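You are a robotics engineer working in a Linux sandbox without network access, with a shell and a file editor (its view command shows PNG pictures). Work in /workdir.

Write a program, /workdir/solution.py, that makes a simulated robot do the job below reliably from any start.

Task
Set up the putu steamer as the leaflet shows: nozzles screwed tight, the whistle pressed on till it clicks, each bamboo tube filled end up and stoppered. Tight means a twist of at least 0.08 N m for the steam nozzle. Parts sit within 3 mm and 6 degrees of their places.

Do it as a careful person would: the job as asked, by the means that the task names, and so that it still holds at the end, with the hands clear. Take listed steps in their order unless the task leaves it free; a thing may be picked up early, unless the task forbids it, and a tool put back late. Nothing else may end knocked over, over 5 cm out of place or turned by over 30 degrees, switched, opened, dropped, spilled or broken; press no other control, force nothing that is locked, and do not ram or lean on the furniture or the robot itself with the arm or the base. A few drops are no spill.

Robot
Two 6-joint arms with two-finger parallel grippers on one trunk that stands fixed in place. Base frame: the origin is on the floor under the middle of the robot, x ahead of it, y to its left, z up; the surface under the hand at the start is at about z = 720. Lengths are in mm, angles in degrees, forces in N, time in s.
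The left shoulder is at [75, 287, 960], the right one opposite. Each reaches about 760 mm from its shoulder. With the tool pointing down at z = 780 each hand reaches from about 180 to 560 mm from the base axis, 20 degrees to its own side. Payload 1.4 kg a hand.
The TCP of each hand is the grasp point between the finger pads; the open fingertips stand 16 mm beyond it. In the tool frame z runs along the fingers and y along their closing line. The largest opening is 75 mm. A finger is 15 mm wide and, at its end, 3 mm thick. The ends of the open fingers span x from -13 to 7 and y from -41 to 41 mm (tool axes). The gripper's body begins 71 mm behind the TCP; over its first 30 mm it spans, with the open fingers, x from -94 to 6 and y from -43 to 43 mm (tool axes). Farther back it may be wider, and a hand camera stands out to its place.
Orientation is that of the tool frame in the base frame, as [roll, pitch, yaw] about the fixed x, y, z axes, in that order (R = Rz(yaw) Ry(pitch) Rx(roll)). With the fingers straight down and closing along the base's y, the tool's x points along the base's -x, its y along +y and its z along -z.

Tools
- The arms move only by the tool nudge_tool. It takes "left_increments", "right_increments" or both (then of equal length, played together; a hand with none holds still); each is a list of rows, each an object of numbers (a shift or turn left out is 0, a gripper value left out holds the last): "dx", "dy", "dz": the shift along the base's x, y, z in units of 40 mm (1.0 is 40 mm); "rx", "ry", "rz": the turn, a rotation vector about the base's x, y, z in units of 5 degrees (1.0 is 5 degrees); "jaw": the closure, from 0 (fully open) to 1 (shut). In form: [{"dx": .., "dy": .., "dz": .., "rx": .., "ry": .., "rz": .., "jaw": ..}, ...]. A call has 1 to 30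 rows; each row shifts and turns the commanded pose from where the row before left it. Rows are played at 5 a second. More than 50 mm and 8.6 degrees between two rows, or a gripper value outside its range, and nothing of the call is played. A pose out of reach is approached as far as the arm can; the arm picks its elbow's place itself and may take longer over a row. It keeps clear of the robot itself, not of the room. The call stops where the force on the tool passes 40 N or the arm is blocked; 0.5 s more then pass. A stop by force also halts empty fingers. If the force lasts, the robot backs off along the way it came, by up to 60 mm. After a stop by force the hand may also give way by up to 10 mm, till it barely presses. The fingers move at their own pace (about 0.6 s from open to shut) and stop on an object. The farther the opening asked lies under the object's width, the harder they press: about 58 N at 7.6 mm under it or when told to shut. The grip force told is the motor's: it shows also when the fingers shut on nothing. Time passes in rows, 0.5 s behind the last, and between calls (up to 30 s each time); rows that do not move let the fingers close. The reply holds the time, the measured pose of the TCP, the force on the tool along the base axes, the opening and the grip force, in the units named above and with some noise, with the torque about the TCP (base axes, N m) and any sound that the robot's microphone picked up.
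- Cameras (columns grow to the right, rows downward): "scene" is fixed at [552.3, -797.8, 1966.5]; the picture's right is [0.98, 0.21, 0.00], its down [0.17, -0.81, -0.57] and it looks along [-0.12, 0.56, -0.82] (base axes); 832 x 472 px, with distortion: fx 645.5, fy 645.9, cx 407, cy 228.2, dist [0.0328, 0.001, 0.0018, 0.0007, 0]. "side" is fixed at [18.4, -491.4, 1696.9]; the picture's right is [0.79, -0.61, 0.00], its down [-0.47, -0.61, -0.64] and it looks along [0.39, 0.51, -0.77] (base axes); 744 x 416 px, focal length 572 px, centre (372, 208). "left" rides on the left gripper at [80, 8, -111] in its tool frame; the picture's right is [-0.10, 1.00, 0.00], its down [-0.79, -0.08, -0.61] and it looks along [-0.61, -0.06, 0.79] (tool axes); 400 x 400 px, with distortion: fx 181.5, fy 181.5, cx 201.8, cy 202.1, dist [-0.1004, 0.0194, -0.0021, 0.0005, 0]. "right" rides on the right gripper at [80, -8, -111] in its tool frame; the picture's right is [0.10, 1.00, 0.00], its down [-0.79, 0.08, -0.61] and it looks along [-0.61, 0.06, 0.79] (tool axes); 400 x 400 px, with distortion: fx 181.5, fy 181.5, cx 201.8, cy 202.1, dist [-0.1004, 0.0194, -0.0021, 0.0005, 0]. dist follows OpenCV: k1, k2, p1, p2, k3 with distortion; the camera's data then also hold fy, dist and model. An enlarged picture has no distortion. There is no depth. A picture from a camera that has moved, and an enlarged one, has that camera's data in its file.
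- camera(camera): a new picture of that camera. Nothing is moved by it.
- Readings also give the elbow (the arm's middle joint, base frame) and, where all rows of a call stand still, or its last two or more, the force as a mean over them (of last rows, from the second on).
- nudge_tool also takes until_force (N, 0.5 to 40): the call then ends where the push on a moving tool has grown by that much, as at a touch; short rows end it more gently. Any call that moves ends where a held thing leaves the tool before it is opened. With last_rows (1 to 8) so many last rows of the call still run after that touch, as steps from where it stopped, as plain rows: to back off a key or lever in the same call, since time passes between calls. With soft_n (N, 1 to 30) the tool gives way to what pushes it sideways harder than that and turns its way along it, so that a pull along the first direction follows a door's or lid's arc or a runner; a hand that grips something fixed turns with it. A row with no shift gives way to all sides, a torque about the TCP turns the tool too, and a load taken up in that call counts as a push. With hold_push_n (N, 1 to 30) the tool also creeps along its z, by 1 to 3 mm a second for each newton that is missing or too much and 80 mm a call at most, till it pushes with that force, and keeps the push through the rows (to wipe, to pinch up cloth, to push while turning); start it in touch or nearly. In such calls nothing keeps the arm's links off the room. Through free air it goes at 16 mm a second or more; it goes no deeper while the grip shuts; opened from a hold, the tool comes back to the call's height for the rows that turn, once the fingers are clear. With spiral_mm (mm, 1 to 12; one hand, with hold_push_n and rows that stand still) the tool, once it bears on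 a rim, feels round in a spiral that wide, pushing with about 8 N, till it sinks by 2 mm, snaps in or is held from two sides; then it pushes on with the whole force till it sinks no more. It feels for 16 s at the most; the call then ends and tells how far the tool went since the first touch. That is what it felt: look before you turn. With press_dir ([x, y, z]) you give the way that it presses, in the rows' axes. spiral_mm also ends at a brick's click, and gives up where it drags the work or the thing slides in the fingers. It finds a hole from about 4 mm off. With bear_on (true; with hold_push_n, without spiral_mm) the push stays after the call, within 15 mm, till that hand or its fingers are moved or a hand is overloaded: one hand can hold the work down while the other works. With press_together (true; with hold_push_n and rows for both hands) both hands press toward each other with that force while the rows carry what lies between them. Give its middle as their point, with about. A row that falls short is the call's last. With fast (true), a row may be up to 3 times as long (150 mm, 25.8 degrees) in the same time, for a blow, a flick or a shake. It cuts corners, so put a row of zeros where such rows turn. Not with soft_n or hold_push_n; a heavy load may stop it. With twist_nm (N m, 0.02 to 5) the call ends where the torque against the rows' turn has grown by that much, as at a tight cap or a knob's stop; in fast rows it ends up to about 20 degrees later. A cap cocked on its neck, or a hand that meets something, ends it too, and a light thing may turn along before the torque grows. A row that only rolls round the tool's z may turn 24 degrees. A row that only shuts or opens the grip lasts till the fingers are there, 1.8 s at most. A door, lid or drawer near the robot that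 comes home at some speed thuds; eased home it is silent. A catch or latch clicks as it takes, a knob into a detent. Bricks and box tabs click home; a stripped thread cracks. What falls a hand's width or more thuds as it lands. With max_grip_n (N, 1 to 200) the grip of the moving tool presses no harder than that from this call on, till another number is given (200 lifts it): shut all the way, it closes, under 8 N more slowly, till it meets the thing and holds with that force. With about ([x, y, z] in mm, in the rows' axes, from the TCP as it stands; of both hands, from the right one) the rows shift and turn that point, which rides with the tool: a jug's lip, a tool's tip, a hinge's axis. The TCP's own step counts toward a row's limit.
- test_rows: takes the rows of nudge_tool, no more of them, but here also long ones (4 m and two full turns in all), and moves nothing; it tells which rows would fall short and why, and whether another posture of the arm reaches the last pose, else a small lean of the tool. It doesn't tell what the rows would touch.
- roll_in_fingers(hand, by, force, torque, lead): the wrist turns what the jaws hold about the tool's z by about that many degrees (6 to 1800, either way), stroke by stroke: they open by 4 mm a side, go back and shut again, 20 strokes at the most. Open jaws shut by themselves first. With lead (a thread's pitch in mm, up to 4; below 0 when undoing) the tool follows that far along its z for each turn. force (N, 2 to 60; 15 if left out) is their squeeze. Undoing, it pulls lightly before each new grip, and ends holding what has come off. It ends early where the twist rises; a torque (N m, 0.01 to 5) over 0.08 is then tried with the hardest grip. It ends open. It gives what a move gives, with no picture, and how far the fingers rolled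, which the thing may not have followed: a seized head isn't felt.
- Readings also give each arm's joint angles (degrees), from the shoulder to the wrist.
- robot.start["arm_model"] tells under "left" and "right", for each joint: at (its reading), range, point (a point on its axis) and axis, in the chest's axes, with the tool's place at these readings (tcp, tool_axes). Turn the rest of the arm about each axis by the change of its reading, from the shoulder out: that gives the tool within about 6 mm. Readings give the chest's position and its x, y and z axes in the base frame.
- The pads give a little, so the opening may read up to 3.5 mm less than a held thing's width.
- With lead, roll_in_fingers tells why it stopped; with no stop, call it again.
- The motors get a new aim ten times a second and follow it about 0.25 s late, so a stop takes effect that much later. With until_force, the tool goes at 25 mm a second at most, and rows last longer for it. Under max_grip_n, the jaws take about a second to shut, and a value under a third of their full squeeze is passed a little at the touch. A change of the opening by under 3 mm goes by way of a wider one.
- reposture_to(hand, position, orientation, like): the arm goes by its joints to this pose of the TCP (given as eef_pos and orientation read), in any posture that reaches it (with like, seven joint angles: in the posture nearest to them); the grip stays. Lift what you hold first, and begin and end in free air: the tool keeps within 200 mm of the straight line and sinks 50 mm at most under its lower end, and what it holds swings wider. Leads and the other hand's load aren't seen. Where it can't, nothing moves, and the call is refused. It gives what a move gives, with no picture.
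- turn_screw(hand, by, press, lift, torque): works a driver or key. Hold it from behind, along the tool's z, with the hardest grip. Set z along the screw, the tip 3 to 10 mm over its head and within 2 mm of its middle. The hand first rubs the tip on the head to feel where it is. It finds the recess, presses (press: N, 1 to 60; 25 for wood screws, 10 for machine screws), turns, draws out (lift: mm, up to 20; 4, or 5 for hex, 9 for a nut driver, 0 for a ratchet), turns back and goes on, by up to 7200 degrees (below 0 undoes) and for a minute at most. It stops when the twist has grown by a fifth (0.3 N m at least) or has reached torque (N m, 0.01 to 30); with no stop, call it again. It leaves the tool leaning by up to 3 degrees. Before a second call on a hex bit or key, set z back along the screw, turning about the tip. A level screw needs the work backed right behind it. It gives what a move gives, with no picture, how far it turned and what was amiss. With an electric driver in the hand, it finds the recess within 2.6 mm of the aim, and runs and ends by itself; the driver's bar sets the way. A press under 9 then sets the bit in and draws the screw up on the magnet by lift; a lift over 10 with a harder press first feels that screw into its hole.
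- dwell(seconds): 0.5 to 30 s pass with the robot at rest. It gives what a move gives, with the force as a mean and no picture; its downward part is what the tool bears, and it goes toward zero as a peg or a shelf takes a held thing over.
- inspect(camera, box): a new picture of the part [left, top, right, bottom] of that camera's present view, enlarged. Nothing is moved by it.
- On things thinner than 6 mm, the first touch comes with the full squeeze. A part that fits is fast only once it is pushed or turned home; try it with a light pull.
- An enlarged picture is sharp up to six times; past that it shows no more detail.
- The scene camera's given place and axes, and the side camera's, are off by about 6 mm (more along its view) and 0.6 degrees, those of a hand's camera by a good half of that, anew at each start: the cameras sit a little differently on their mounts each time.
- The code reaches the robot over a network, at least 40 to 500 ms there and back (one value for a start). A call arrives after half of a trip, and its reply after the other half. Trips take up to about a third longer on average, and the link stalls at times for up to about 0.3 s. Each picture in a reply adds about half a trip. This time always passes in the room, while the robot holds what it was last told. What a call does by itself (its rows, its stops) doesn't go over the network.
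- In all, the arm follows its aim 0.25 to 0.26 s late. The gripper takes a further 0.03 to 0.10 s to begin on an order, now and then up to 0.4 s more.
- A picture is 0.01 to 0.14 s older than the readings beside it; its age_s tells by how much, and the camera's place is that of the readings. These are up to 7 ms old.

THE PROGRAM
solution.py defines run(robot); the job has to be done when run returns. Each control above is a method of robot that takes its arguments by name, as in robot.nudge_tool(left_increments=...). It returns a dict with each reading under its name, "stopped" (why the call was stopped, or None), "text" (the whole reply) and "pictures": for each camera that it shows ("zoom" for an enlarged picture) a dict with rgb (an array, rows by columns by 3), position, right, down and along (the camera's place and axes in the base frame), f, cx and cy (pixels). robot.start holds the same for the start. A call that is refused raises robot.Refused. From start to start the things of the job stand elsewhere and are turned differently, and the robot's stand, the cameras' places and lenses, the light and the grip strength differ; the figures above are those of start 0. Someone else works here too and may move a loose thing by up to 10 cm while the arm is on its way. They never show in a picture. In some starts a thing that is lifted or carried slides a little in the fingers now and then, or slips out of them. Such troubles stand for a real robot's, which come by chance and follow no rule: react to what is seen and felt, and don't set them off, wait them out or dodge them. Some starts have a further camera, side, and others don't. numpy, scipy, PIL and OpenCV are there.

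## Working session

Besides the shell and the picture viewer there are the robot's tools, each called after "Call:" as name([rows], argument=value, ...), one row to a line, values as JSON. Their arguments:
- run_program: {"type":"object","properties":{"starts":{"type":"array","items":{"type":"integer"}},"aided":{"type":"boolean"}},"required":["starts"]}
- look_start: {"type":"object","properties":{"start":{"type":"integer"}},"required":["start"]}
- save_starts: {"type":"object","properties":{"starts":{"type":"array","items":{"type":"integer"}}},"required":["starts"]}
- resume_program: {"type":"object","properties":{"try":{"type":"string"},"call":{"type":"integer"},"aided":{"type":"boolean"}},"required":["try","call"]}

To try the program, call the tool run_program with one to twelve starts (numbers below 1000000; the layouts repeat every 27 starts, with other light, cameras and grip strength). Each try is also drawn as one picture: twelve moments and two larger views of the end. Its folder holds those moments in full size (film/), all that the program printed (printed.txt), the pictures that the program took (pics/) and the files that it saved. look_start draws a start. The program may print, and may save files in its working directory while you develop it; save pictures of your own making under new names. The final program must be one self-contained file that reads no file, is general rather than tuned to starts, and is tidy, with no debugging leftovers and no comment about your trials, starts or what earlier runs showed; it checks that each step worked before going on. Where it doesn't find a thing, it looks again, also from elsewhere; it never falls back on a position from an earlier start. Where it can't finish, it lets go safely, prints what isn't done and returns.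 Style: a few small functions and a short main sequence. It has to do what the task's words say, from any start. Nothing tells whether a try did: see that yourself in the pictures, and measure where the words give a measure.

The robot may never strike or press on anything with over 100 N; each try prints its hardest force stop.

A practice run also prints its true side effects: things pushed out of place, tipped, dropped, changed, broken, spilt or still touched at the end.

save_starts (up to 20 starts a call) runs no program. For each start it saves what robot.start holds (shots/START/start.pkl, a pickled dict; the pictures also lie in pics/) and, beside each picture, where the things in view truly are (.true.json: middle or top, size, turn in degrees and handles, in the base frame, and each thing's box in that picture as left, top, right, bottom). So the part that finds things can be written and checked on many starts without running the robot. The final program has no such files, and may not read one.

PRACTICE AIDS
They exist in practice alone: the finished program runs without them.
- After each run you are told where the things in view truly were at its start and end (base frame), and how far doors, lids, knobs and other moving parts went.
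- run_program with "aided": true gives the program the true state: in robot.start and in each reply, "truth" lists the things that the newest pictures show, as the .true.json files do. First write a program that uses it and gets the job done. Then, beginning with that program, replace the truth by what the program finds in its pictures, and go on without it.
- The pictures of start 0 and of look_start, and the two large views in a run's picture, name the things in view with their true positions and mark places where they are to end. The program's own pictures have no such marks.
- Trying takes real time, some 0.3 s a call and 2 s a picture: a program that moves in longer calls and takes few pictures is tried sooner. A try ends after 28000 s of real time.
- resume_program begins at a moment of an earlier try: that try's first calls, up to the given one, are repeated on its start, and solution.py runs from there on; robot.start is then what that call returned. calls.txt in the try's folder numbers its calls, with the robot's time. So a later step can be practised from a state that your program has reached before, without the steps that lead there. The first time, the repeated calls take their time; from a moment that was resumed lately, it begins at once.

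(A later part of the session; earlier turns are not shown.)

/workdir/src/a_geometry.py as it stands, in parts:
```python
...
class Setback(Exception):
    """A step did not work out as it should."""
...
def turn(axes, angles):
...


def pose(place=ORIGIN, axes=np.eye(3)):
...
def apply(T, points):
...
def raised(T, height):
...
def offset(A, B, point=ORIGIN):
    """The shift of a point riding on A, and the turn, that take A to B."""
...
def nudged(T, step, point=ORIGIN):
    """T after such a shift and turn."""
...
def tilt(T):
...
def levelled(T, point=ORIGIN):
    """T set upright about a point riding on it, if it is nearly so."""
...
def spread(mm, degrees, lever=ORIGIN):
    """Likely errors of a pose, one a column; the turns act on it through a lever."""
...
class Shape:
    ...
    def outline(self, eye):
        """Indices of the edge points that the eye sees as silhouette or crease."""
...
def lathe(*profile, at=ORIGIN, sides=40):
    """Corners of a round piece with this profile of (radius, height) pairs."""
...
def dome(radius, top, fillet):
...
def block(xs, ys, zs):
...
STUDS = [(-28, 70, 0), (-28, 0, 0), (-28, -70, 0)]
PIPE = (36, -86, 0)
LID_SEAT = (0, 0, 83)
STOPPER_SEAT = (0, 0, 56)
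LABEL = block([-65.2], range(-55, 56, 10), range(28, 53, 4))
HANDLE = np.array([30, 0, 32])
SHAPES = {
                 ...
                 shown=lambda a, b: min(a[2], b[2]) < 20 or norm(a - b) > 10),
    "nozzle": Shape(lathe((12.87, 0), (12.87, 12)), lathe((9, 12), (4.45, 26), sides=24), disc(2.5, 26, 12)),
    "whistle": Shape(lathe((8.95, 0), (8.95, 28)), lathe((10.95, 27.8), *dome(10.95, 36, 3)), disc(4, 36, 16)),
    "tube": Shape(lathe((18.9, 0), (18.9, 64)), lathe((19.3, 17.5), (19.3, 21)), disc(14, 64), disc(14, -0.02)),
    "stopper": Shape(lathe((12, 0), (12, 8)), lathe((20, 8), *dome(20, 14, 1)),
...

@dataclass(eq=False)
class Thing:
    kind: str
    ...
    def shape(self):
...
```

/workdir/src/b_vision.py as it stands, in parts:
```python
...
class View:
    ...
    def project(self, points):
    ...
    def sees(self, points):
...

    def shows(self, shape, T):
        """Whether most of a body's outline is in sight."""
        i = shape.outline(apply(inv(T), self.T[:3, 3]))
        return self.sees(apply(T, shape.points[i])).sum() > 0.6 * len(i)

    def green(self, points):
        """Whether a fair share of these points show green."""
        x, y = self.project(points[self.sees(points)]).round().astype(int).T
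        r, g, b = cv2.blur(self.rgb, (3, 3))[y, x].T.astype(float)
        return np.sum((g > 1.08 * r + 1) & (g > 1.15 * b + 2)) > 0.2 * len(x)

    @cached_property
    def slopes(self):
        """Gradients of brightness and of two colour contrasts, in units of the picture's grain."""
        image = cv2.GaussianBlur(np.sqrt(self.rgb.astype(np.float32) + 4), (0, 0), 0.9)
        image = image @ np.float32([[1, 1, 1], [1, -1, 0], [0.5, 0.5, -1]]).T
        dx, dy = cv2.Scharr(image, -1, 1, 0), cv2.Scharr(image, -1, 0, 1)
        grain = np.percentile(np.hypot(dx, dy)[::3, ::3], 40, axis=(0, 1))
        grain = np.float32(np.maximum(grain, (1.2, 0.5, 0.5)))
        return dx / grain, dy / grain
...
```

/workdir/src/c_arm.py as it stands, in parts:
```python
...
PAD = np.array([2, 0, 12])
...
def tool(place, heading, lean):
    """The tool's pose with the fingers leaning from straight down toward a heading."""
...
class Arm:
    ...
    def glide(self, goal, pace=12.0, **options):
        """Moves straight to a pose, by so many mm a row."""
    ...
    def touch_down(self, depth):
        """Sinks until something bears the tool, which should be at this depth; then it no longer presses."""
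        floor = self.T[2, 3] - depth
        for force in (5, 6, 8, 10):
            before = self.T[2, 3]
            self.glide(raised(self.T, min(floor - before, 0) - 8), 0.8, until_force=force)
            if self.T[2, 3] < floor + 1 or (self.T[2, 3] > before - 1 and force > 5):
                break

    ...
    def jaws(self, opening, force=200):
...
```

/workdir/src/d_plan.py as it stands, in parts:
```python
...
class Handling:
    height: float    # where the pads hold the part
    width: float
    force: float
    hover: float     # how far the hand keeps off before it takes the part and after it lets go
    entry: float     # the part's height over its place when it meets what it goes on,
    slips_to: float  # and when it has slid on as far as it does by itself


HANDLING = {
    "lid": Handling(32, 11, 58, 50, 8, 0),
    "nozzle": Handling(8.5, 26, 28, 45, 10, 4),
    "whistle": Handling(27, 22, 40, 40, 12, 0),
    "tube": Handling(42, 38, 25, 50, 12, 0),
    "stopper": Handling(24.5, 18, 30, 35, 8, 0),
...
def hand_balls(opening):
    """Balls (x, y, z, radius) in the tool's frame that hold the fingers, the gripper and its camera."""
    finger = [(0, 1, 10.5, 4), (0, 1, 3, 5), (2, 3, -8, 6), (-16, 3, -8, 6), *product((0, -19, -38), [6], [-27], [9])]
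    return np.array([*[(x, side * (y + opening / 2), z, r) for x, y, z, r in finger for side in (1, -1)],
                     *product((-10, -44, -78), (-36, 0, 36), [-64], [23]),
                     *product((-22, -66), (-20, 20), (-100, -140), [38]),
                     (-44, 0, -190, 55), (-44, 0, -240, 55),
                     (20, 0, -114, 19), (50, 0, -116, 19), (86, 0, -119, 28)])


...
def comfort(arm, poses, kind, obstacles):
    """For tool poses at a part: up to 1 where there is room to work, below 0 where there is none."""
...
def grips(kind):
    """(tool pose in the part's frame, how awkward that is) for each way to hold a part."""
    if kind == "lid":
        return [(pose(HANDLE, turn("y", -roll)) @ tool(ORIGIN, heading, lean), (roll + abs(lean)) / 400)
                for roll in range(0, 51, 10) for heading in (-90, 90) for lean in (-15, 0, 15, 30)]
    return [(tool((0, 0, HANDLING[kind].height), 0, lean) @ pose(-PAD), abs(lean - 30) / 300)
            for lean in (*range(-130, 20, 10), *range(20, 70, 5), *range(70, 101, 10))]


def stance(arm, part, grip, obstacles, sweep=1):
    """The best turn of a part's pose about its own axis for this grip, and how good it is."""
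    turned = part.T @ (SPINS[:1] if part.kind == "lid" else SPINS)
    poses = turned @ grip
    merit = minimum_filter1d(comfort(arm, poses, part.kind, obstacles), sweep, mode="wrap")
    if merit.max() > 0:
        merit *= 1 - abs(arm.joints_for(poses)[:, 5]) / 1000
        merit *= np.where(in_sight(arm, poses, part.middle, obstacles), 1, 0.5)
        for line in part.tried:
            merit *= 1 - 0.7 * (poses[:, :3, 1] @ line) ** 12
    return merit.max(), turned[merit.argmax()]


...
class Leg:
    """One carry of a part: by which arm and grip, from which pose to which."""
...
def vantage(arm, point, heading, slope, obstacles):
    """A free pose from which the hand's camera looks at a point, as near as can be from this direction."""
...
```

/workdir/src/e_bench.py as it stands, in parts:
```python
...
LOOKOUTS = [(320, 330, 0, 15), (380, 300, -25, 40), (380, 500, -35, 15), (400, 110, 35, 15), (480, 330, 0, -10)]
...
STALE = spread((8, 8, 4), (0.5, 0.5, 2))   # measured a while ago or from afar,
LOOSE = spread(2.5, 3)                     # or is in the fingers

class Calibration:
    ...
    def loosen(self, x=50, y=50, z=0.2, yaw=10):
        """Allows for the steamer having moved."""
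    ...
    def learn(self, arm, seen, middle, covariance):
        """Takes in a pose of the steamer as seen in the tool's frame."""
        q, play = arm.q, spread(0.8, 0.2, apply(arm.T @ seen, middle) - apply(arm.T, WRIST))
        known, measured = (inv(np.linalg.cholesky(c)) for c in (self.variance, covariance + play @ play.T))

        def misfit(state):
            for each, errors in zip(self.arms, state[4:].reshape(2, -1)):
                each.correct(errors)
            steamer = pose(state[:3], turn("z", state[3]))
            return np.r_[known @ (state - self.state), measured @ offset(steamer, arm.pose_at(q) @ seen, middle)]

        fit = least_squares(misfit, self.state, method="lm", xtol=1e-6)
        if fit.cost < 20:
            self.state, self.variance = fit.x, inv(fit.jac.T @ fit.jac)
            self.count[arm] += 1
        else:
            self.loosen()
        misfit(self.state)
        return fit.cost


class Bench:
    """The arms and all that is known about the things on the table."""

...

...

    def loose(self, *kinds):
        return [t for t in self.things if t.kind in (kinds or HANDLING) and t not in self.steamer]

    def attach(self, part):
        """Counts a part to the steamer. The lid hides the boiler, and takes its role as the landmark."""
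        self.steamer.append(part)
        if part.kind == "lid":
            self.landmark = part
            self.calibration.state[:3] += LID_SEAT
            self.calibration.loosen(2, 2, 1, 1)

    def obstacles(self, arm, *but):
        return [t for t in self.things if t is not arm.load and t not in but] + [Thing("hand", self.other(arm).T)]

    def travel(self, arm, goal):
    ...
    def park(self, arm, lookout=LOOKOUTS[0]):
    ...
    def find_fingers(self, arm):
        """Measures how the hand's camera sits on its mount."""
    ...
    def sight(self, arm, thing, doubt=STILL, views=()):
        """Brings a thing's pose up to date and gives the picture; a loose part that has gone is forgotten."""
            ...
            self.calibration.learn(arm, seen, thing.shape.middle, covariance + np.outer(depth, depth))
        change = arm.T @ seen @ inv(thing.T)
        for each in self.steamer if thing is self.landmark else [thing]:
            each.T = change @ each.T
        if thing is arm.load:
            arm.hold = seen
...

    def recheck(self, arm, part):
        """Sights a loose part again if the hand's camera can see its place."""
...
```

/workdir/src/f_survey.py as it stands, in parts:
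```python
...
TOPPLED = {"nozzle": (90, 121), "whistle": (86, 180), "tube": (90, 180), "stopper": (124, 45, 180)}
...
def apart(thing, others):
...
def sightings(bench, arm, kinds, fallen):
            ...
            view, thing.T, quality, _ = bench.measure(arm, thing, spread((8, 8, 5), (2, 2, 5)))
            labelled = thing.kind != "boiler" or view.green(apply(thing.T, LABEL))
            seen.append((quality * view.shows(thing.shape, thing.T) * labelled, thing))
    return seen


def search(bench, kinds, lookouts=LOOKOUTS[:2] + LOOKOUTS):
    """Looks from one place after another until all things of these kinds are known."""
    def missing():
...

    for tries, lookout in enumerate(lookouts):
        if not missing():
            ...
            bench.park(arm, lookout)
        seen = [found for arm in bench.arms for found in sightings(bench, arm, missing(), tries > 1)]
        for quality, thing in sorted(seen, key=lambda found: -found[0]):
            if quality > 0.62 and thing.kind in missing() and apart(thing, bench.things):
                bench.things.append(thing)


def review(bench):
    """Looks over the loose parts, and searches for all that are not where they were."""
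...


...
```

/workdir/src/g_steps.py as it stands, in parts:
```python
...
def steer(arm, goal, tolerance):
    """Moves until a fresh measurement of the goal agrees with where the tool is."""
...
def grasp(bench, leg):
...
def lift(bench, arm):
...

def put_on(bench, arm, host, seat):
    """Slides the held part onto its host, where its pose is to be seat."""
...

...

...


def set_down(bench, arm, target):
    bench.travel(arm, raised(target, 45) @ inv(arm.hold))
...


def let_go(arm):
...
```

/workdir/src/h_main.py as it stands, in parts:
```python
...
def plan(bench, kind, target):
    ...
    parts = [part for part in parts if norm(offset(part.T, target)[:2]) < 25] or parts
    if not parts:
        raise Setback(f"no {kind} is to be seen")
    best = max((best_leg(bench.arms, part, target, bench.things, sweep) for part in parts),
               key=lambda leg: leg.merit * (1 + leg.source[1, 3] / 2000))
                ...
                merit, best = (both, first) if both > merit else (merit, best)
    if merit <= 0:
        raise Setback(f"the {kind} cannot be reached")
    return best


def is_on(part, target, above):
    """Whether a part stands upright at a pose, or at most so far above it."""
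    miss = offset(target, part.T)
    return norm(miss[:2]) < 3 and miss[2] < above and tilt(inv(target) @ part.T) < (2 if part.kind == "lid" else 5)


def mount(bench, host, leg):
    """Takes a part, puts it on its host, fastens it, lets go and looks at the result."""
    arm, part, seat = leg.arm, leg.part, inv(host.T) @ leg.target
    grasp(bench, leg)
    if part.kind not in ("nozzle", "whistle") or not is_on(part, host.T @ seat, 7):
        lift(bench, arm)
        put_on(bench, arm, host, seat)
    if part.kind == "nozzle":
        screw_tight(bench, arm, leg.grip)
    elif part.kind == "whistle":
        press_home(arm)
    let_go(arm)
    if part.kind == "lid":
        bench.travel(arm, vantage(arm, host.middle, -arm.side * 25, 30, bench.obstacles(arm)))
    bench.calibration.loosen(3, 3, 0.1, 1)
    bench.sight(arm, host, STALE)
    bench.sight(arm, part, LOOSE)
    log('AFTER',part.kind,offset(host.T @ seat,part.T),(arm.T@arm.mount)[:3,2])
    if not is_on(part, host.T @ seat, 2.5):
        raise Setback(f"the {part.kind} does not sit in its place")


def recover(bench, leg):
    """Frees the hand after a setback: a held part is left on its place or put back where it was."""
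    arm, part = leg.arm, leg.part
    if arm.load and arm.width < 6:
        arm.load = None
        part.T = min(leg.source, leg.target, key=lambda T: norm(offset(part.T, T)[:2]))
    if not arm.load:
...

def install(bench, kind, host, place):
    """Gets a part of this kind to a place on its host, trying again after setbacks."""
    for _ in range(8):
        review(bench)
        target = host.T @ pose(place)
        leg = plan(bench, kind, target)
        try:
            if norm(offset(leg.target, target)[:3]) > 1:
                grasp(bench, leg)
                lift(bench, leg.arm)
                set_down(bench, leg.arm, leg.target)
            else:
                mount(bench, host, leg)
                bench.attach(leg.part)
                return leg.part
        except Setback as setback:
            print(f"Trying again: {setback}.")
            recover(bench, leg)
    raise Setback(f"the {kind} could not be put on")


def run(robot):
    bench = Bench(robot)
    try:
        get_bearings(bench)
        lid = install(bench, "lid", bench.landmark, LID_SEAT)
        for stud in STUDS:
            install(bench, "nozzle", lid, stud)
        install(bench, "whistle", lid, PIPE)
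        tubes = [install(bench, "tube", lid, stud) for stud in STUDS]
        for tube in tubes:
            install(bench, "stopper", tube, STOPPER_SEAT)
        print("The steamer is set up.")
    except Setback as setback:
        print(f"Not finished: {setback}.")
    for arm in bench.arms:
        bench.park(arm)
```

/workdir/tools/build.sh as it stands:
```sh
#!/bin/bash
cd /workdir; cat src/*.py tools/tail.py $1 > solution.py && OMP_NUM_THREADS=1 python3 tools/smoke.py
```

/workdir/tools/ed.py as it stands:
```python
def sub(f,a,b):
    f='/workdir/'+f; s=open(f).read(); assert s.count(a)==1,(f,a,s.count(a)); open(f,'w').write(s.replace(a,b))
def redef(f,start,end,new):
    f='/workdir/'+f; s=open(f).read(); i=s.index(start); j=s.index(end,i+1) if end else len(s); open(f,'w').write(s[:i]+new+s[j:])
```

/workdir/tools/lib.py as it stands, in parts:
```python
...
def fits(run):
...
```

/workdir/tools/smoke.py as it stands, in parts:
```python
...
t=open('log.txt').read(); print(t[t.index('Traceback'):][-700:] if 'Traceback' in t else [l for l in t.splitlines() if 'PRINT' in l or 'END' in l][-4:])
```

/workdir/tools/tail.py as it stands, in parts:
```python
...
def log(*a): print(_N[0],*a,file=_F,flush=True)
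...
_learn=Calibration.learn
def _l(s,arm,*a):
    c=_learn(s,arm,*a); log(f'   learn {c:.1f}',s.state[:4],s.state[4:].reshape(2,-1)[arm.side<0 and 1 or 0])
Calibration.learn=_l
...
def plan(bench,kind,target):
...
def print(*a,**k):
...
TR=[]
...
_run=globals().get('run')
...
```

View /workdir/v/a.png

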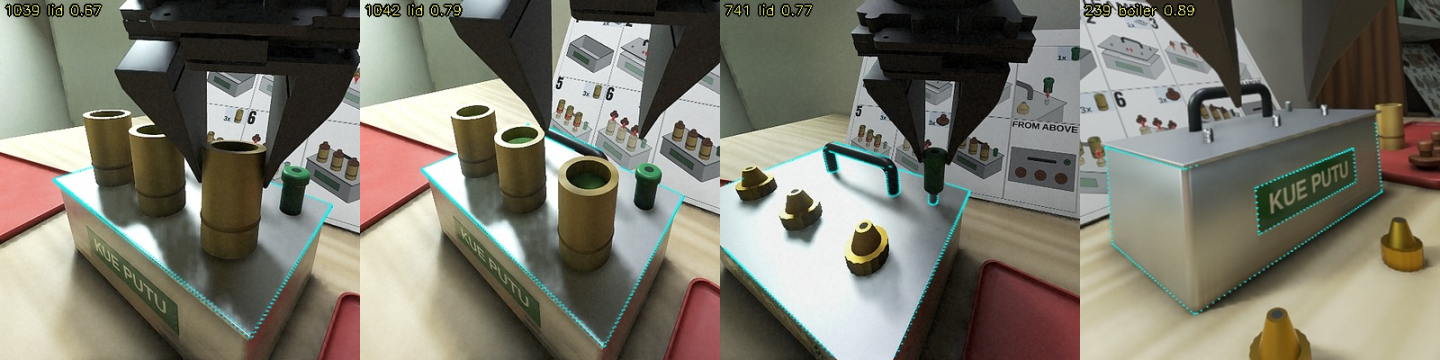

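```bash
cd /workdir/tools; cp -r ../src /tmp/src_019; cat > e20.py <<'E'
from ed import *
a='src/a_geometry.py'
sub(a,'lathe((12.87, 0), (12.87, 12))','lathe((12.95, 0), (12.95, 12))')
sub(a,'lathe((8.95, 0), (8.95, 28)), lathe((10.95, 27.8), *dome(10.95, 36, 3))','lathe((9, 0), (9, 28)), lathe((11, 27.8), *dome(11, 36, 3))')
sub(a,'lathe((18.9, 0), (18.9, 64)), lathe((19.3, 17.5), (19.3, 21))','lathe((19, 0), (19, 64)), lathe((19.4, 17.5), (19.4, 21))')
sub(a,'''LABEL = block([-65.2], range(-55, 56, 10), range(28, 53, 4))
''','')
sub(a,'''@dataclass(eq=False)
class Thing:''','''GREEN, RED = (1.08, 1, 1.15), (1, 1.45, 1.3)    # how much the colour's own channel exceeds each of the three
MARKS = {
    "boiler": (block([-65.2], range(-55, 56, 10), range(28, 53, 4)), GREEN),
    "tray": (block((-78, 78), range(-150, 151, 20), [5]), RED),
    "tube": (lathe((3, 64), (6, 64), (9, 64), (12, 64), sides=10), GREEN),
}


@dataclass(eq=False)
class Thing:''')
b='src/b_vision.py'
redef(b,'    def shows(','    @cached_property','''    def shows(self, shape, T):
        """Whether enough of a body's outline is in sight to tell it by."""
        i = shape.outline(apply(inv(T), self.T[:3, 3]))
        lengths = norm(shape.tangents[i], axis=1)
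        return lengths @ self.sees(apply(T, shape.points[i])) > min(0.6 * lengths.sum(), 600)

    def tinted(self, thing):
        """Whether a thing shows its colour: the boiler's label, a tray's floor, a tube's filling."""
        marks, tint = MARKS[thing.kind]
        points = apply(thing.T, marks)
        x, y = self.project(points[self.sees(points)]).round().astype(int).T
        colours = (cv2.blur(self.rgb, (3, 3))[y, x] + 12.0) * tint
        return np.sum(colours.argmax(1) == np.argmin(tint)) > 0.15 * len(x)

''')
c='src/c_arm.py'
sub(c,'if self.T[2, 3] < floor + 1 or','if self.T[2, 3] < floor + 2.5 or')
d='src/d_plan.py'
sub(d,'''    slips_to: float  # and when it has slid on as far as it does by itself
''','''    slips_to: float  # and when it has slid on as far as it does by itself
    aims: tuple = ((0, 0), (-1.2, 0), (1.2, 0), (-2.4, 0), (2.4, 0))    # (farther, aside) for each try at that
''')
sub(d,'"lid": Handling(32, 11, 58, 50, 8, 0),','"lid": Handling(32, 11, 58, 50, 11, 0, tuple(sorted(product((0, -2.2, 2.2), repeat=2), key=norm))),')
sub(d,'(86, 0, -119, 28)','(86, 0, -119, 26)')
sub(d,'*range(20, 70, 5), *range(70, 101, 10))','*range(20, 70, 5), 47, *range(70, 101, 10))')
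sub(d,'''    merit = minimum_filter1d(comfort(arm, poses, part.kind, obstacles), sweep, mode="wrap")
''','''    room = comfort(arm, poses, part.kind, obstacles)
    merit = np.max([minimum_filter1d(room, n, mode="wrap") * n / sweep for n in (sweep, sweep // 2 + 1)], 0)
''')
e='src/e_bench.py'
sub(e,'''LOOSE = spread(2.5, 3) ''','''MOVED = spread((50, 50, 4), (1, 1, 8))     # has been pushed,
LOOSE = spread(2.5, 3) ''')
redef(e,'        fit = least_squares(','class Bench','''        for _ in range(2):
            fit = least_squares(misfit, self.state, method="lm", xtol=1e-6)
            if fit.cost < 20:
                self.state, self.variance = fit.x, inv(fit.jac.T @ fit.jac)
                self.count[arm] += 1
                break
            self.loosen()
        misfit(self.state)


''')
sub(e,'''    def loose(self, *kinds):''','''    def nearer(self, thing):
        return self.arms[int(thing.T[1, 3] < 0)]

    def loose(self, *kinds):''')
sub(e,'''    def obstacles(self, arm, *but):''','''    def place(self, thing, T):
        """Sets a thing's pose; with the landmark goes the whole steamer."""
        change = T @ inv(thing.T)
        for each in self.steamer if thing is self.landmark else [thing]:
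            each.T = change @ each.T

    def obstacles(self, arm, *but):''')
sub(e,'''        change = arm.T @ seen @ inv(thing.T)
        for each in self.steamer if thing is self.landmark else [thing]:
            each.T = change @ each.T
        if thing is arm.load:''','''        self.place(thing, arm.T @ seen)
        if thing is arm.load:''')
sub(e,'''    def recheck(self''','''    def examine(self, arm, thing, inward, slope):
        """Sights a thing from nearby, looking so many degrees inward and down."""
        self.travel(arm, vantage(arm, thing.middle, -arm.side * inward, slope, self.obstacles(arm)))
        return self.sight(arm, thing, 2 * STALE)

    def recheck(self''')
f='src/f_survey.py'
sub(f,'''            labelled = thing.kind != "boiler" or view.green(apply(thing.T, LABEL))
            seen.append((quality * view.shows(thing.shape, thing.T) * labelled, thing))
''','''            coloured = thing.kind not in ("boiler", "tray") or view.tinted(thing)
            seen.append((quality * view.shows(thing.shape, thing.T) * coloured, thing))
''')
sub(f,'''            if quality > 0.62 and thing.kind in missing() and apart(thing, bench.things):
''','''            needed = 0.85 if thing.kind == "leaflet" else 0.62 if tilt(thing.T) < 20 else 0.7
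            if quality > needed and thing.kind in missing() and apart(thing, bench.things):
''')
redef(f,'def review(',None,'''def review(bench, kind):
    """Looks over the loose parts and searches for those that have gone, most thoroughly for this kind."""
    for arm in bench.arms:
        bench.park(arm)
    for part in bench.loose():
        before = part.T
        bench.recheck(bench.nearer(part), part)
        if norm(offset(before, part.T)) < 10:
            part.T = before
    for part in bench.loose():
        if not apart(part, [t for t in bench.things if t.kind == part.kind]):
            bench.things.remove(part)
    search(bench, [kind], LOOKOUTS[:2])
    search(bench, TOPPLED, LOOKOUTS[:2])
    search(bench, [kind], LOOKOUTS, fallen=True)


def size_up(bench, arm):
    """Measures the steamer from several sides, which also teaches the arm its errors."""
    calibration = bench.calibration
    for inward, slope in ((25, 55), (65, 45), (-15, 50), (25, 30)):
        try:
            bench.examine(arm, bench.landmark, inward, slope)
        except Setback:
            bench.park(arm)
            bench.sight(arm, bench.landmark, MOVED)
    bench.park(arm)
    bench.recheck(arm, bench.landmark)
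    bench.place(bench.landmark, pose(calibration.state[:3], turn("z", calibration.state[3])))


def get_bearings(bench):
    """Finds the boiler, and the trays and the leaflet that the hands have to keep clear of."""
    for arm in bench.arms:
        bench.park(arm)
        bench.find_fingers(arm)
    search(bench, ["boiler"], LOOKOUTS)
    if bench.things[-1].kind != "boiler":
        raise Setback("the boiler is not to be seen")
    bench.landmark = bench.things[-1]
    bench.attach(bench.landmark)
    for arm in bench.arms:
        size_up(bench, arm)
    search(bench, ["tray"], LOOKOUTS[:3])
    search(bench, ["leaflet"], LOOKOUTS[1:])


''')
sub(f,'def search(bench, kinds, lookouts=LOOKOUTS[:2] + LOOKOUTS):','def search(bench, kinds, lookouts, fallen=False):')
sub(f,'for tries, lookout in enumerate(lookouts):','for lookout in lookouts:')
sub(f,'missing(), tries > 1)]','missing(), fallen)]')
g='src/g_steps.py'
redef(g,'def put_on(','def set_down','''def is_on(part, target, above):
    """Whether a part stands upright at a pose, or at most so far above it."""
    miss = offset(target, part.T)
    return norm(miss[:2]) < 3 and miss[2] < above and tilt(inv(target) @ part.T) < (1.4 if part.kind == "lid" else 5)


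def put_on(bench, arm, host, seat):
    """Slides the held part onto its host, where its pose is to be seat."""
    part, handling = arm.load, HANDLING[arm.load.kind]
    above = handling.entry + 3.5

    def goal(height=0):
        view = bench.sight(arm, part, LOOSE)
        if part.kind != "lid":
            bench.sight(arm, host, views=[view])
        return raised(levelled(host.T @ seat), height) @ inv(arm.hold)

    bench.travel(arm, raised(host.T @ seat, 45) @ inv(arm.hold))
    if part.kind != "lid":
        bench.sight(arm, host, STALE)
    arm.glide(goal(35), 5, until_force=15)
    for farther, aside in handling.aims:
        aim = pose(farther * np.cross(arm.T[:3, 1], (0, 0, 1)) + aside * arm.T[:3, 1] * (1, 1, 0))
        steer(arm, lambda: aim @ goal(above), 0.6)
        arm.touch_down(above - handling.slips_to)
        height = -offset(arm.T, goal(), arm.hold[:3, 3])[2]
        if height < (handling.slips_to + handling.entry) / 2 and (part.kind != "lid" or tilt(part.T) < 1.4):
            return
        log('MISSED',part.kind,offset(arm.T, goal(), arm.hold[:3, 3]))
        arm.glide(raised(arm.T, above - height), 3)
    raise Setback(f"the {part.kind} does not slide on")


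''')
h='src/h_main.py'
redef(h,'def is_on(','def mount','')
sub(h,'''    if part.kind == "lid":
        bench.travel(arm, vantage(arm, host.middle, -arm.side * 25, 30, bench.obstacles(arm)))
    bench.calibration.loosen(3, 3, 0.1, 1)
    bench.sight(arm, host, STALE)
    bench.sight(arm, part, LOOSE)
''','''    bench.calibration.loosen(3, 3, 0.1, 1)
    if part.kind == "lid":
        bench.examine(arm, host, 25, 30)
    else:
        bench.sight(arm, host, STALE)
    view = bench.sight(arm, part, LOOSE)
    if part.kind == "tube": log('GREEN',view.tinted(part))
''')
sub(h,'''    if not parts:
        raise Setback(f"no {kind} is to be seen")
''','')
sub(h,'''    if merit <= 0:
        raise Setback(f"the {kind} cannot be reached")
''','')
redef(h,'def install(',None,'''def install(bench, kind, host, place):
    """Gets a part of this kind to a place on its host, trying again after setbacks."""
    for _ in range(7):
        review(bench, kind)
        if not bench.loose(kind):
            raise Setback(f"no {kind} is to be seen")
        target = host.T @ pose(place)
        leg = plan(bench, kind, target)
        try:
            if leg.merit <= 0:
                print(f"The {kind} seems out of reach; looking closer.")
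                bench.examine(bench.nearer(leg.part), leg.part, 0, 45)
            elif norm(offset(leg.target, target)[:3]) > 1:
                grasp(bench, leg)
                lift(bench, leg.arm)
                set_down(bench, leg.arm, leg.target)
            else:
                mount(bench, host, leg)
                bench.attach(leg.part)
                return leg.part
        except Setback as setback:
            print(f"Trying again: {setback}.")
            recover(bench, leg)
            bench.calibration.loosen()
            size_up(bench, leg.arm)
    raise Setback(f"the {kind} could not be put on")


def run(robot):
    bench = Bench(robot)
    try:
        get_bearings(bench)
        lid = install(bench, "lid", bench.landmark, LID_SEAT)
        for stud in STUDS:
            install(bench, "nozzle", lid, stud)
        install(bench, "whistle", lid, PIPE)
        tubes = [install(bench, "tube", lid, stud) for stud in STUDS]
        for tube in tubes:
            install(bench, "stopper", tube, STOPPER_SEAT)
        print("The steamer is set up.")
    except Setback as setback:
        print(f"Not finished: {setback}.")
    for arm in bench.arms:
        bench.park(arm)
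''')
sub('tools/tail.py',"c=_learn(s,arm,*a); log(f'   learn {c:.1f}',","_learn(s,arm,*a); log(f'   learn {s.count[arm]}',")
E
python3 e20.py && ./build.sh; (OMP_NUM_THREADS=1 python3 t14.py 3 5 > /tmp/a.txt &  OMP_NUM_THREADS=1 python3 t14.py 8 9 13 > /tmp/b.txt; wait); cat /tmp/a.txt /tmp/b.txt
cat > t16.py <<'E'
from lib import *
import glob
for r in sorted(glob.glob('/workdir/runs/01[7-9]*')):
    out={'boiler':[],'tray':[],'tube':[]}
    for n,kind,v,E,S,T,q,tr in fits(r):
        if kind in MARKS and q>.6 and (n<24 or kind=='tray' or kind=='tube' and T[2,3]>798 and T[2,3]<808):
            m,tint=MARKS[kind]; p=apply(T,m); x,y=v.project(p[v.sees(p)]).round().astype(int).T
            c=(cv2.blur(v.rgb,(3,3))[y,x]+12.)*tint; s=np.mean(c.argmax(1)==np.argmin(tint)) if len(x) else -1
            el=np.degrees(np.arcsin((v.T[2,3]-p[0,2])/norm(v.T[:3,3]-p[0])))
            out[kind].append(f"{s:.1f}"+(f"@{T[0,3]:.0f}" if kind=='tray' else f"/{el:.0f}" if kind=='tube' else '' if tr else '?'))
    print(r[-11:],*[k+' '+' '.join(v[:14]) for k,v in out.items()])
E
OMP_NUM_THREADS=1 python3 t16.py
```

```text
Trying again: the nozzle does not sit in its place.
Trying again: the nozzle does not sit in its place.
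Trying again: the nozzle does not sit in its place.
Trying again: the nozzle does not sit in its place.
Trying again: the nozzle does not sit in its place.
Trying again: the nozzle does not sit in its place.
Trying again: the nozzle does not sit in its place.
Not finished: the nozzle could not be put on.
['362 PRINT Trying again: the nozzle does not sit in its place.', '410 PRINT Trying again: the nozzle does not sit in its place.', '423 PRINT Not finished: the nozzle could not be put on.', '423 END cpu 9.942391035']
3 7s lil25:0.77 nol30:0.97 nol30:0.98 nol47:0.24@726,345 whr55:0.46 tul50:0.87 tur45:0.89 tur35:0.94 stl35:0.84 str47:0.89 str40:0.93
5 4s lil52:0.74 nol47:0.88 nol45:0.50 nor45:0.87 whr45:0.93 tur55:0.88 tur45:0.93 tur35:0.96 str55:0.88 str45:0.93 str40:0.95
8 5s lil40:0.78 nol30:0.96 nor30:0.95 nol40:0.48 whr30:0.97 tur35:0.93 tur30:0.97 tur30:0.98 str35:0.93 str30:0.97 str30:0.98
9 5s lil33:0.75 nol30:0.92 nol35:0.97 nol30:0.87 whr50:0.83 tul35:0.93 tul45:0.88 tur35:0.92 stl25:0.91 stl35:0.87 str35:0.91
13 4s lil50:0.76 nol40:0.94 nol47:0.85 nor45:0.86 whr40:0.95 tur45:0.91 tur40:0.94 tur30:0.98 str45:0.91 str40:0.94 str35:0.97
017_start30 boiler 0.8 0.0? tray  tube 
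017_start33 boiler 0.8 0.0? 0.0? tray  tube 
017_start34 boiler 0.8? 0.0? 0.0? tray  tube 0.0/2 0.2/19 0.5/8 0.7/25 0.1/19 0.4/34 0.3/32 0.2/29 0.1/22 -1.0/21 0.1/22 -1.0/21 0.1/22 0.0/22
017_start36 boiler 1.0 tray  tube 
018_start34 boiler 0.8? 0.0? tray  tube 
018_start39 boiler 0.8 tray  tube 
019_start29 boiler 0.0? 0.8? 0.0? 0.0? tray 0.5@413 0.0@750 0.9@498 0.0@832 tube 0.0/15 0.3/33 0.2/20 0.4/36 0.1/19 0.4/37 1.0/30 0.5/41 0.5/41 0.4/37 0.4/37 0.1/23 0.1/23 0.0/20
019_start30 boiler 0.7 tray 0.5@492 0.0@768 0.0@640 0.9@530 0.0@569 tube 
019_start31 boiler 0.6 -1.0? 0.8 tray 0.8@498 0.8@491 0.0@815 tube 
019_start32 boiler 0.8 0.8 tray 0.7@610 0.0@830 1.0@597 0.0@334 tube 
019_start33 boiler 0.8 0.0? 0.0? tray 0.5@457 0.0@831 0.8@491 tube 0.0/-0 0.6/18 0.0/9 0.2/27 0.0/13 0.3/30 0.7/47 0.7/47 0.6/44 1.0/38 1.0/38 -1.0/37 0.8/39 0.5/38
019_start36 boiler 1.0 0.0? 0.4? tray 0.3@511 0.0@848 0.9@490 0.0@545 tube 
```

```bash
cd /workdir/tools; cat > e21.py <<'E'
from ed import *
f='src/f_survey.py'
sub(f,'''            coloured = thing.kind not in ("boiler", "tray") or view.tinted(thing)
            seen.append((quality * view.shows(thing.shape, thing.T) * coloured, thing))
''','''            if thing.kind in MARKS and not view.tinted(thing):
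                quality -= 0.08 if thing.kind == "tube" else 0.5
            seen.append((quality * view.shows(thing.shape, thing.T), thing))
''')
E
python3 e21.py; cat > x5.py <<'E'

def experiment(robot):
    stuck=[t for t in TR if t.kind=='nozzle' and t.T[2,3]==725]
    if not stuck: return _run(robot)
    bench=Bench(robot); arm=bench.arms[0]
    for a in bench.arms: bench.park(a); bench.find_fingers(a)
    bench.things+=TR; bench.landmark=[t for t in TR if t.kind=='boiler'][0]; bench.attach(bench.landmark); size_up(bench,arm)
    part=stuck[0]; grip=tool((0,0,6),0,10)@pose(-PAD)
    def snap(tag):
        try: bench.sight(arm,part,LOOSE*2)
        except Setback as e: log('lost')
        log('STATE',tag,arm.width,[(t['name'][-9:],t['centre'],t['tilt']) for t in _TRUTH if 'putu tray' in t['name'] or 'nozzle' in t['name'] and t['centre'][1]>330])
    grasp(bench,Leg(1,part,arm,grip,pose(part.T[:3,3],turn('z',80)),None)); arm.jaws(0,58); snap('gripped')
    home=arm.T
    for h,ry,rx,rz in [(15,0,0,0),(15,10,0,0),(15,20,0,0),(15,30,0,0),(15,0,0,0),(-3,-12,0,0),(-5,-25,0,0),(20,0,0,0),(20,35,0,0),(40,0,0,0),(0,0,0,0)]:
        arm.glide(nudged(home,np.array([0,0,h,rx,ry,rz]),PAD),4,until_force=20); snap((h,ry))
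    let_go(arm); snap('end')
E
./build.sh tools/x5.py | tail -1
```

```text
['362 PRINT Trying again: the nozzle does not sit in its place.', '410 PRINT Trying again: the nozzle does not sit in its place.', '423 PRINT Not finished: the nozzle could not be put on.', '423 END cpu 10.212748208']
```

Call:
run_program(starts=[63,57,58,59], aided=true)

```text
start 63: the program ran to its end; ended at 84 s after 58 calls; force stops 0; side effects: none; picture: runs/020_start63/film.png
truly, at the start (base frame, mm): putu boiler middle [515.0, 148.0, 760.0], turned -90.0 degrees; boiler lid middle [508.0, 547.0, 750.0], turned -91.0 degrees; bamboo tube middle [527.0, -56.0, 756.0], turned -90.0 degrees; wooden stopper middle [457.0, -30.0, 740.0], turned -125.0 degrees; bamboo tube middle [527.0, -134.0, 756.0], turned -90.0 degrees; wooden stopper middle [461.0, -134.0, 740.0], turned 114.0 degrees; bamboo tube middle [518.0, -237.0, 756.0], turned -93.0 degrees; wooden stopper middle [433.0, -261.0, 740.0], turned -3.0 degrees; steam nozzle middle [285.0, 310.0, 733.0], turned -163.0 degrees; steam nozzle middle [419.0, 352.0, 738.0], turned -121.0 degrees; steam nozzle middle [408.0, 184.0, 733.0], turned 97.0 degrees; steam whistle middle [714.0, -155.0, 738.0], turned -44.0 degrees; red bamboo tray middle [493.0, -166.0, 726.0], turned -90.0 degrees
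truly, at the end (base frame, mm): putu boiler middle [515.0, 148.0, 760.0], turned -90.0 degrees; boiler lid middle [510.0, 549.0, 750.0], turned -90.0 degrees; bamboo tube middle [527.0, -56.0, 756.0], turned -90.0 degrees; wooden stopper middle [457.0, -30.0, 740.0], turned -125.0 degrees; bamboo tube middle [527.0, -134.0, 756.0], turned -90.0 degrees; wooden stopper middle [461.0, -134.0, 740.0], turned 114.0 degrees; bamboo tube middle [518.0, -237.0, 756.0], turned -93.0 degrees; wooden stopper middle [433.0, -261.0, 740.0], turned -3.0 degrees; steam nozzle middle [285.0, 310.0, 733.0], turned -163.0 degrees; steam nozzle middle [423.0, 353.0, 738.0], turned -120.0 degrees; steam nozzle middle [408.0, 184.0, 733.0], turned 97.0 degrees; steam whistle middle [714.0, -155.0, 738.0], turned -44.0 degrees; red putu tray middle [509.0, 504.0, 726.0], turned -90.0 degrees; red bamboo tray middle [493.0, -166.0, 726.0], turned -90.0 degrees; steamer leaflet middle [752.0, 141.0, 853.0], turned -98.0 degrees

start 57: the program ran to its end; ended at 1843 s after 1378 calls; force stops 0; side effects: none; picture: runs/020_start57/film.png
truly, at the start (base frame, mm): putu boiler middle [564.0, 101.0, 760.0], turned -94.0 degrees; boiler lid middle [494.0, 470.0, 750.0], turned -102.0 degrees; bamboo tube middle [574.0, -99.0, 756.0], turned -95.0 degrees; wooden stopper middle [493.0, -68.0, 740.0], turned 47.0 degrees; bamboo tube middle [567.0, -177.0, 756.0], turned -95.0 degrees; wooden stopper middle [502.0, -174.0, 740.0], turned 132.0 degrees; bamboo tube middle [516.0, -330.0, 756.0], turned -68.0 degrees; wooden stopper middle [447.0, -448.0, 736.0], turned 151.0 degrees; steam nozzle middle [428.0, 150.0, 733.0], turned -147.0 degrees; steam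 nozzle middle [726.0, 345.0, 733.0], turned -87.0 degrees; steam nozzle middle [437.0, 90.0, 733.0], turned 169.0 degrees; steam whistle middle [572.0, -338.0, 742.0], turned 41.0 degrees; red putu tray middle [485.0, 426.0, 726.0], turned -102.0 degrees; red bamboo tray middle [530.0, -206.0, 726.0], turned -95.0 degrees
truly, at the end (base frame, mm): putu boiler middle [563.0, 102.0, 760.0], turned -94.0 degrees; boiler lid middle [564.0, 102.0, 818.0], turned -94.0 degrees; bamboo tube middle [542.0, 174.0, 835.0], turned -79.0 degrees; wooden stopper middle [543.0, 173.0, 875.0], turned 37.0 degrees; bamboo tube middle [538.0, 105.0, 835.0], turned -49.0 degrees; wooden stopper middle [538.0, 105.0, 875.0], turned 159.0 degrees; bamboo tube middle [533.0, 35.0, 835.0], turned -21.0 degrees; wooden stopper middle [534.0, 35.0, 875.0], turned -144.0 degrees; steam nozzle middle [541.0, 174.0, 816.0], turned -131.0 degrees; steam nozzle middle [532.0, 35.0, 816.0], turned -102.0 degrees; steam nozzle middle [536.0, 104.0, 816.0], turned 175.0 degrees; steam whistle middle [594.0, 14.0, 821.0], turned -6.0 degrees; red putu tray middle [485.0, 426.0, 726.0], turned -102.0 degrees; red bamboo tray middle [530.0, -206.0, 726.0], turned -95.0 degrees
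The steamer is set up.

start 58: the program ran to its end; ended at 1546 s after 1057 calls; force stops 0; side effects: none; picture: runs/020_start58/film.png
truly, at the start (base frame, mm): putu boiler middle [523.0, -59.0, 760.0], turned -97.0 degrees; boiler lid middle [499.0, 216.0, 750.0], turned -99.0 degrees; bamboo tube middle [316.0, -209.0, 752.0], turned -57.0 degrees; wooden stopper middle [430.0, -254.0, 740.0], turned -7.0 degrees; bamboo tube middle [527.0, -334.0, 756.0], turned -90.0 degrees; wooden stopper middle [614.0, -341.0, 736.0], turned -162.0 degrees; bamboo tube middle [527.0, -412.0, 756.0], turned -90.0 degrees; wooden stopper middle [700.0, -387.0, 736.0], turned -164.0 degrees; steam nozzle middle [306.0, 125.0, 733.0], turned -24.0 degrees; steam nozzle middle [337.0, 200.0, 733.0], turned 49.0 degrees; steam nozzle middle [408.0, 9.0, 733.0], turned -96.0 degrees; steam whistle middle [565.0, -524.0, 742.0], turned -42.0 degrees; red putu tray middle [493.0, 254.0, 726.0], turned -90.0 degrees; red bamboo tray middle [493.0, -366.0, 726.0], turned -90.0 degrees
truly, at the end (base frame, mm): putu boiler middle [524.0, -59.0, 760.0], turned -97.0 degrees; boiler lid middle [524.0, -58.0, 818.0], turned -97.0 degrees; bamboo tube middle [505.0, 16.0, 835.0], turned -102.0 degrees; wooden stopper middle [505.0, 16.0, 875.0], turned 27.0 degrees; bamboo tube middle [497.0, -54.0, 835.0], turned -55.0 degrees; wooden stopper middle [497.0, -54.0, 875.0], turned -128.0 degrees; bamboo tube middle [488.0, -123.0, 835.0], turned -54.0 degrees; wooden stopper middle [489.0, -123.0, 875.0], turned -128.0 degrees; steam nozzle middle [496.0, -55.0, 816.0], turned 30.0 degrees; steam nozzle middle [505.0, 14.0, 816.0], turned 73.0 degrees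; steam nozzle middle [488.0, -124.0, 816.0], turned -122.0 degrees; steam whistle middle [549.0, -148.0, 821.0], turned -2.0 degrees; red bamboo tray middle [493.0, -366.0, 726.0], turned -90.0 degrees; red putu tray middle [493.0, 254.0, 726.0], turned -90.0 degrees
The steamer is set up.

start 59: the program ran to its end; ended at 1804 s after 1157 calls; force stops 0; side effects: none; picture: runs/020_start59/film.png
truly, at the start (base frame, mm): putu boiler middle [614.0, -3.0, 760.0], turned -95.0 degrees; boiler lid middle [608.0, 357.0, 750.0], turned -88.0 degrees; bamboo tube middle [484.0, -136.0, 752.0], turned 159.0 degrees; wooden stopper middle [557.0, -183.0, 740.0], turned 53.0 degrees; bamboo tube middle [627.0, -284.0, 756.0], turned -90.0 degrees; wooden stopper middle [566.0, -265.0, 740.0], turned 26.0 degrees; bamboo tube middle [479.0, -536.0, 752.0], turned 124.0 degrees; wooden stopper middle [635.0, -439.0, 740.0], turned 127.0 degrees; steam nozzle middle [429.0, 226.0, 733.0], turned -139.0 degrees; steam nozzle middle [464.0, 101.0, 733.0], turned -1.0 degrees; steam nozzle middle [484.0, 231.0, 733.0], turned 32.0 degrees; steam whistle middle [558.0, -412.0, 742.0], turned 53.0 degrees; red bamboo tray middle [593.0, -316.0, 726.0], turned -90.0 degrees
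truly, at the end (base frame, mm): putu boiler middle [615.0, -3.0, 760.0], turned -94.0 degrees; boiler lid middle [616.0, -3.0, 818.0], turned -94.0 degrees; bamboo tube middle [594.0, 68.0, 835.0], turned -175.0 degrees; wooden stopper middle [595.0, 69.0, 875.0], turned 89.0 degrees; bamboo tube middle [589.0, -1.0, 835.0], turned -67.0 degrees; wooden stopper middle [590.0, -1.0, 875.0], turned 61.0 degrees; bamboo tube middle [584.0, -71.0, 835.0], turned -178.0 degrees; wooden stopper middle [585.0, -71.0, 875.0], turned 164.0 degrees; steam nozzle middle [593.0, 69.0, 816.0], turned -141.0 degrees; steam nozzle middle [583.0, -71.0, 816.0], turned -11.0 degrees; steam nozzle middle [588.0, -1.0, 816.0], turned 9.0 degrees; steam whistle middle [646.0, -91.0, 821.0], turned 77.0 degrees; red bamboo tray middle [593.0, -316.0, 726.0], turned -90.0 degrees; red putu tray middle [609.0, 312.0, 726.0], turned -88.0 degrees
Trying again: the stopper is not where it was.
The steamer is set up.
```

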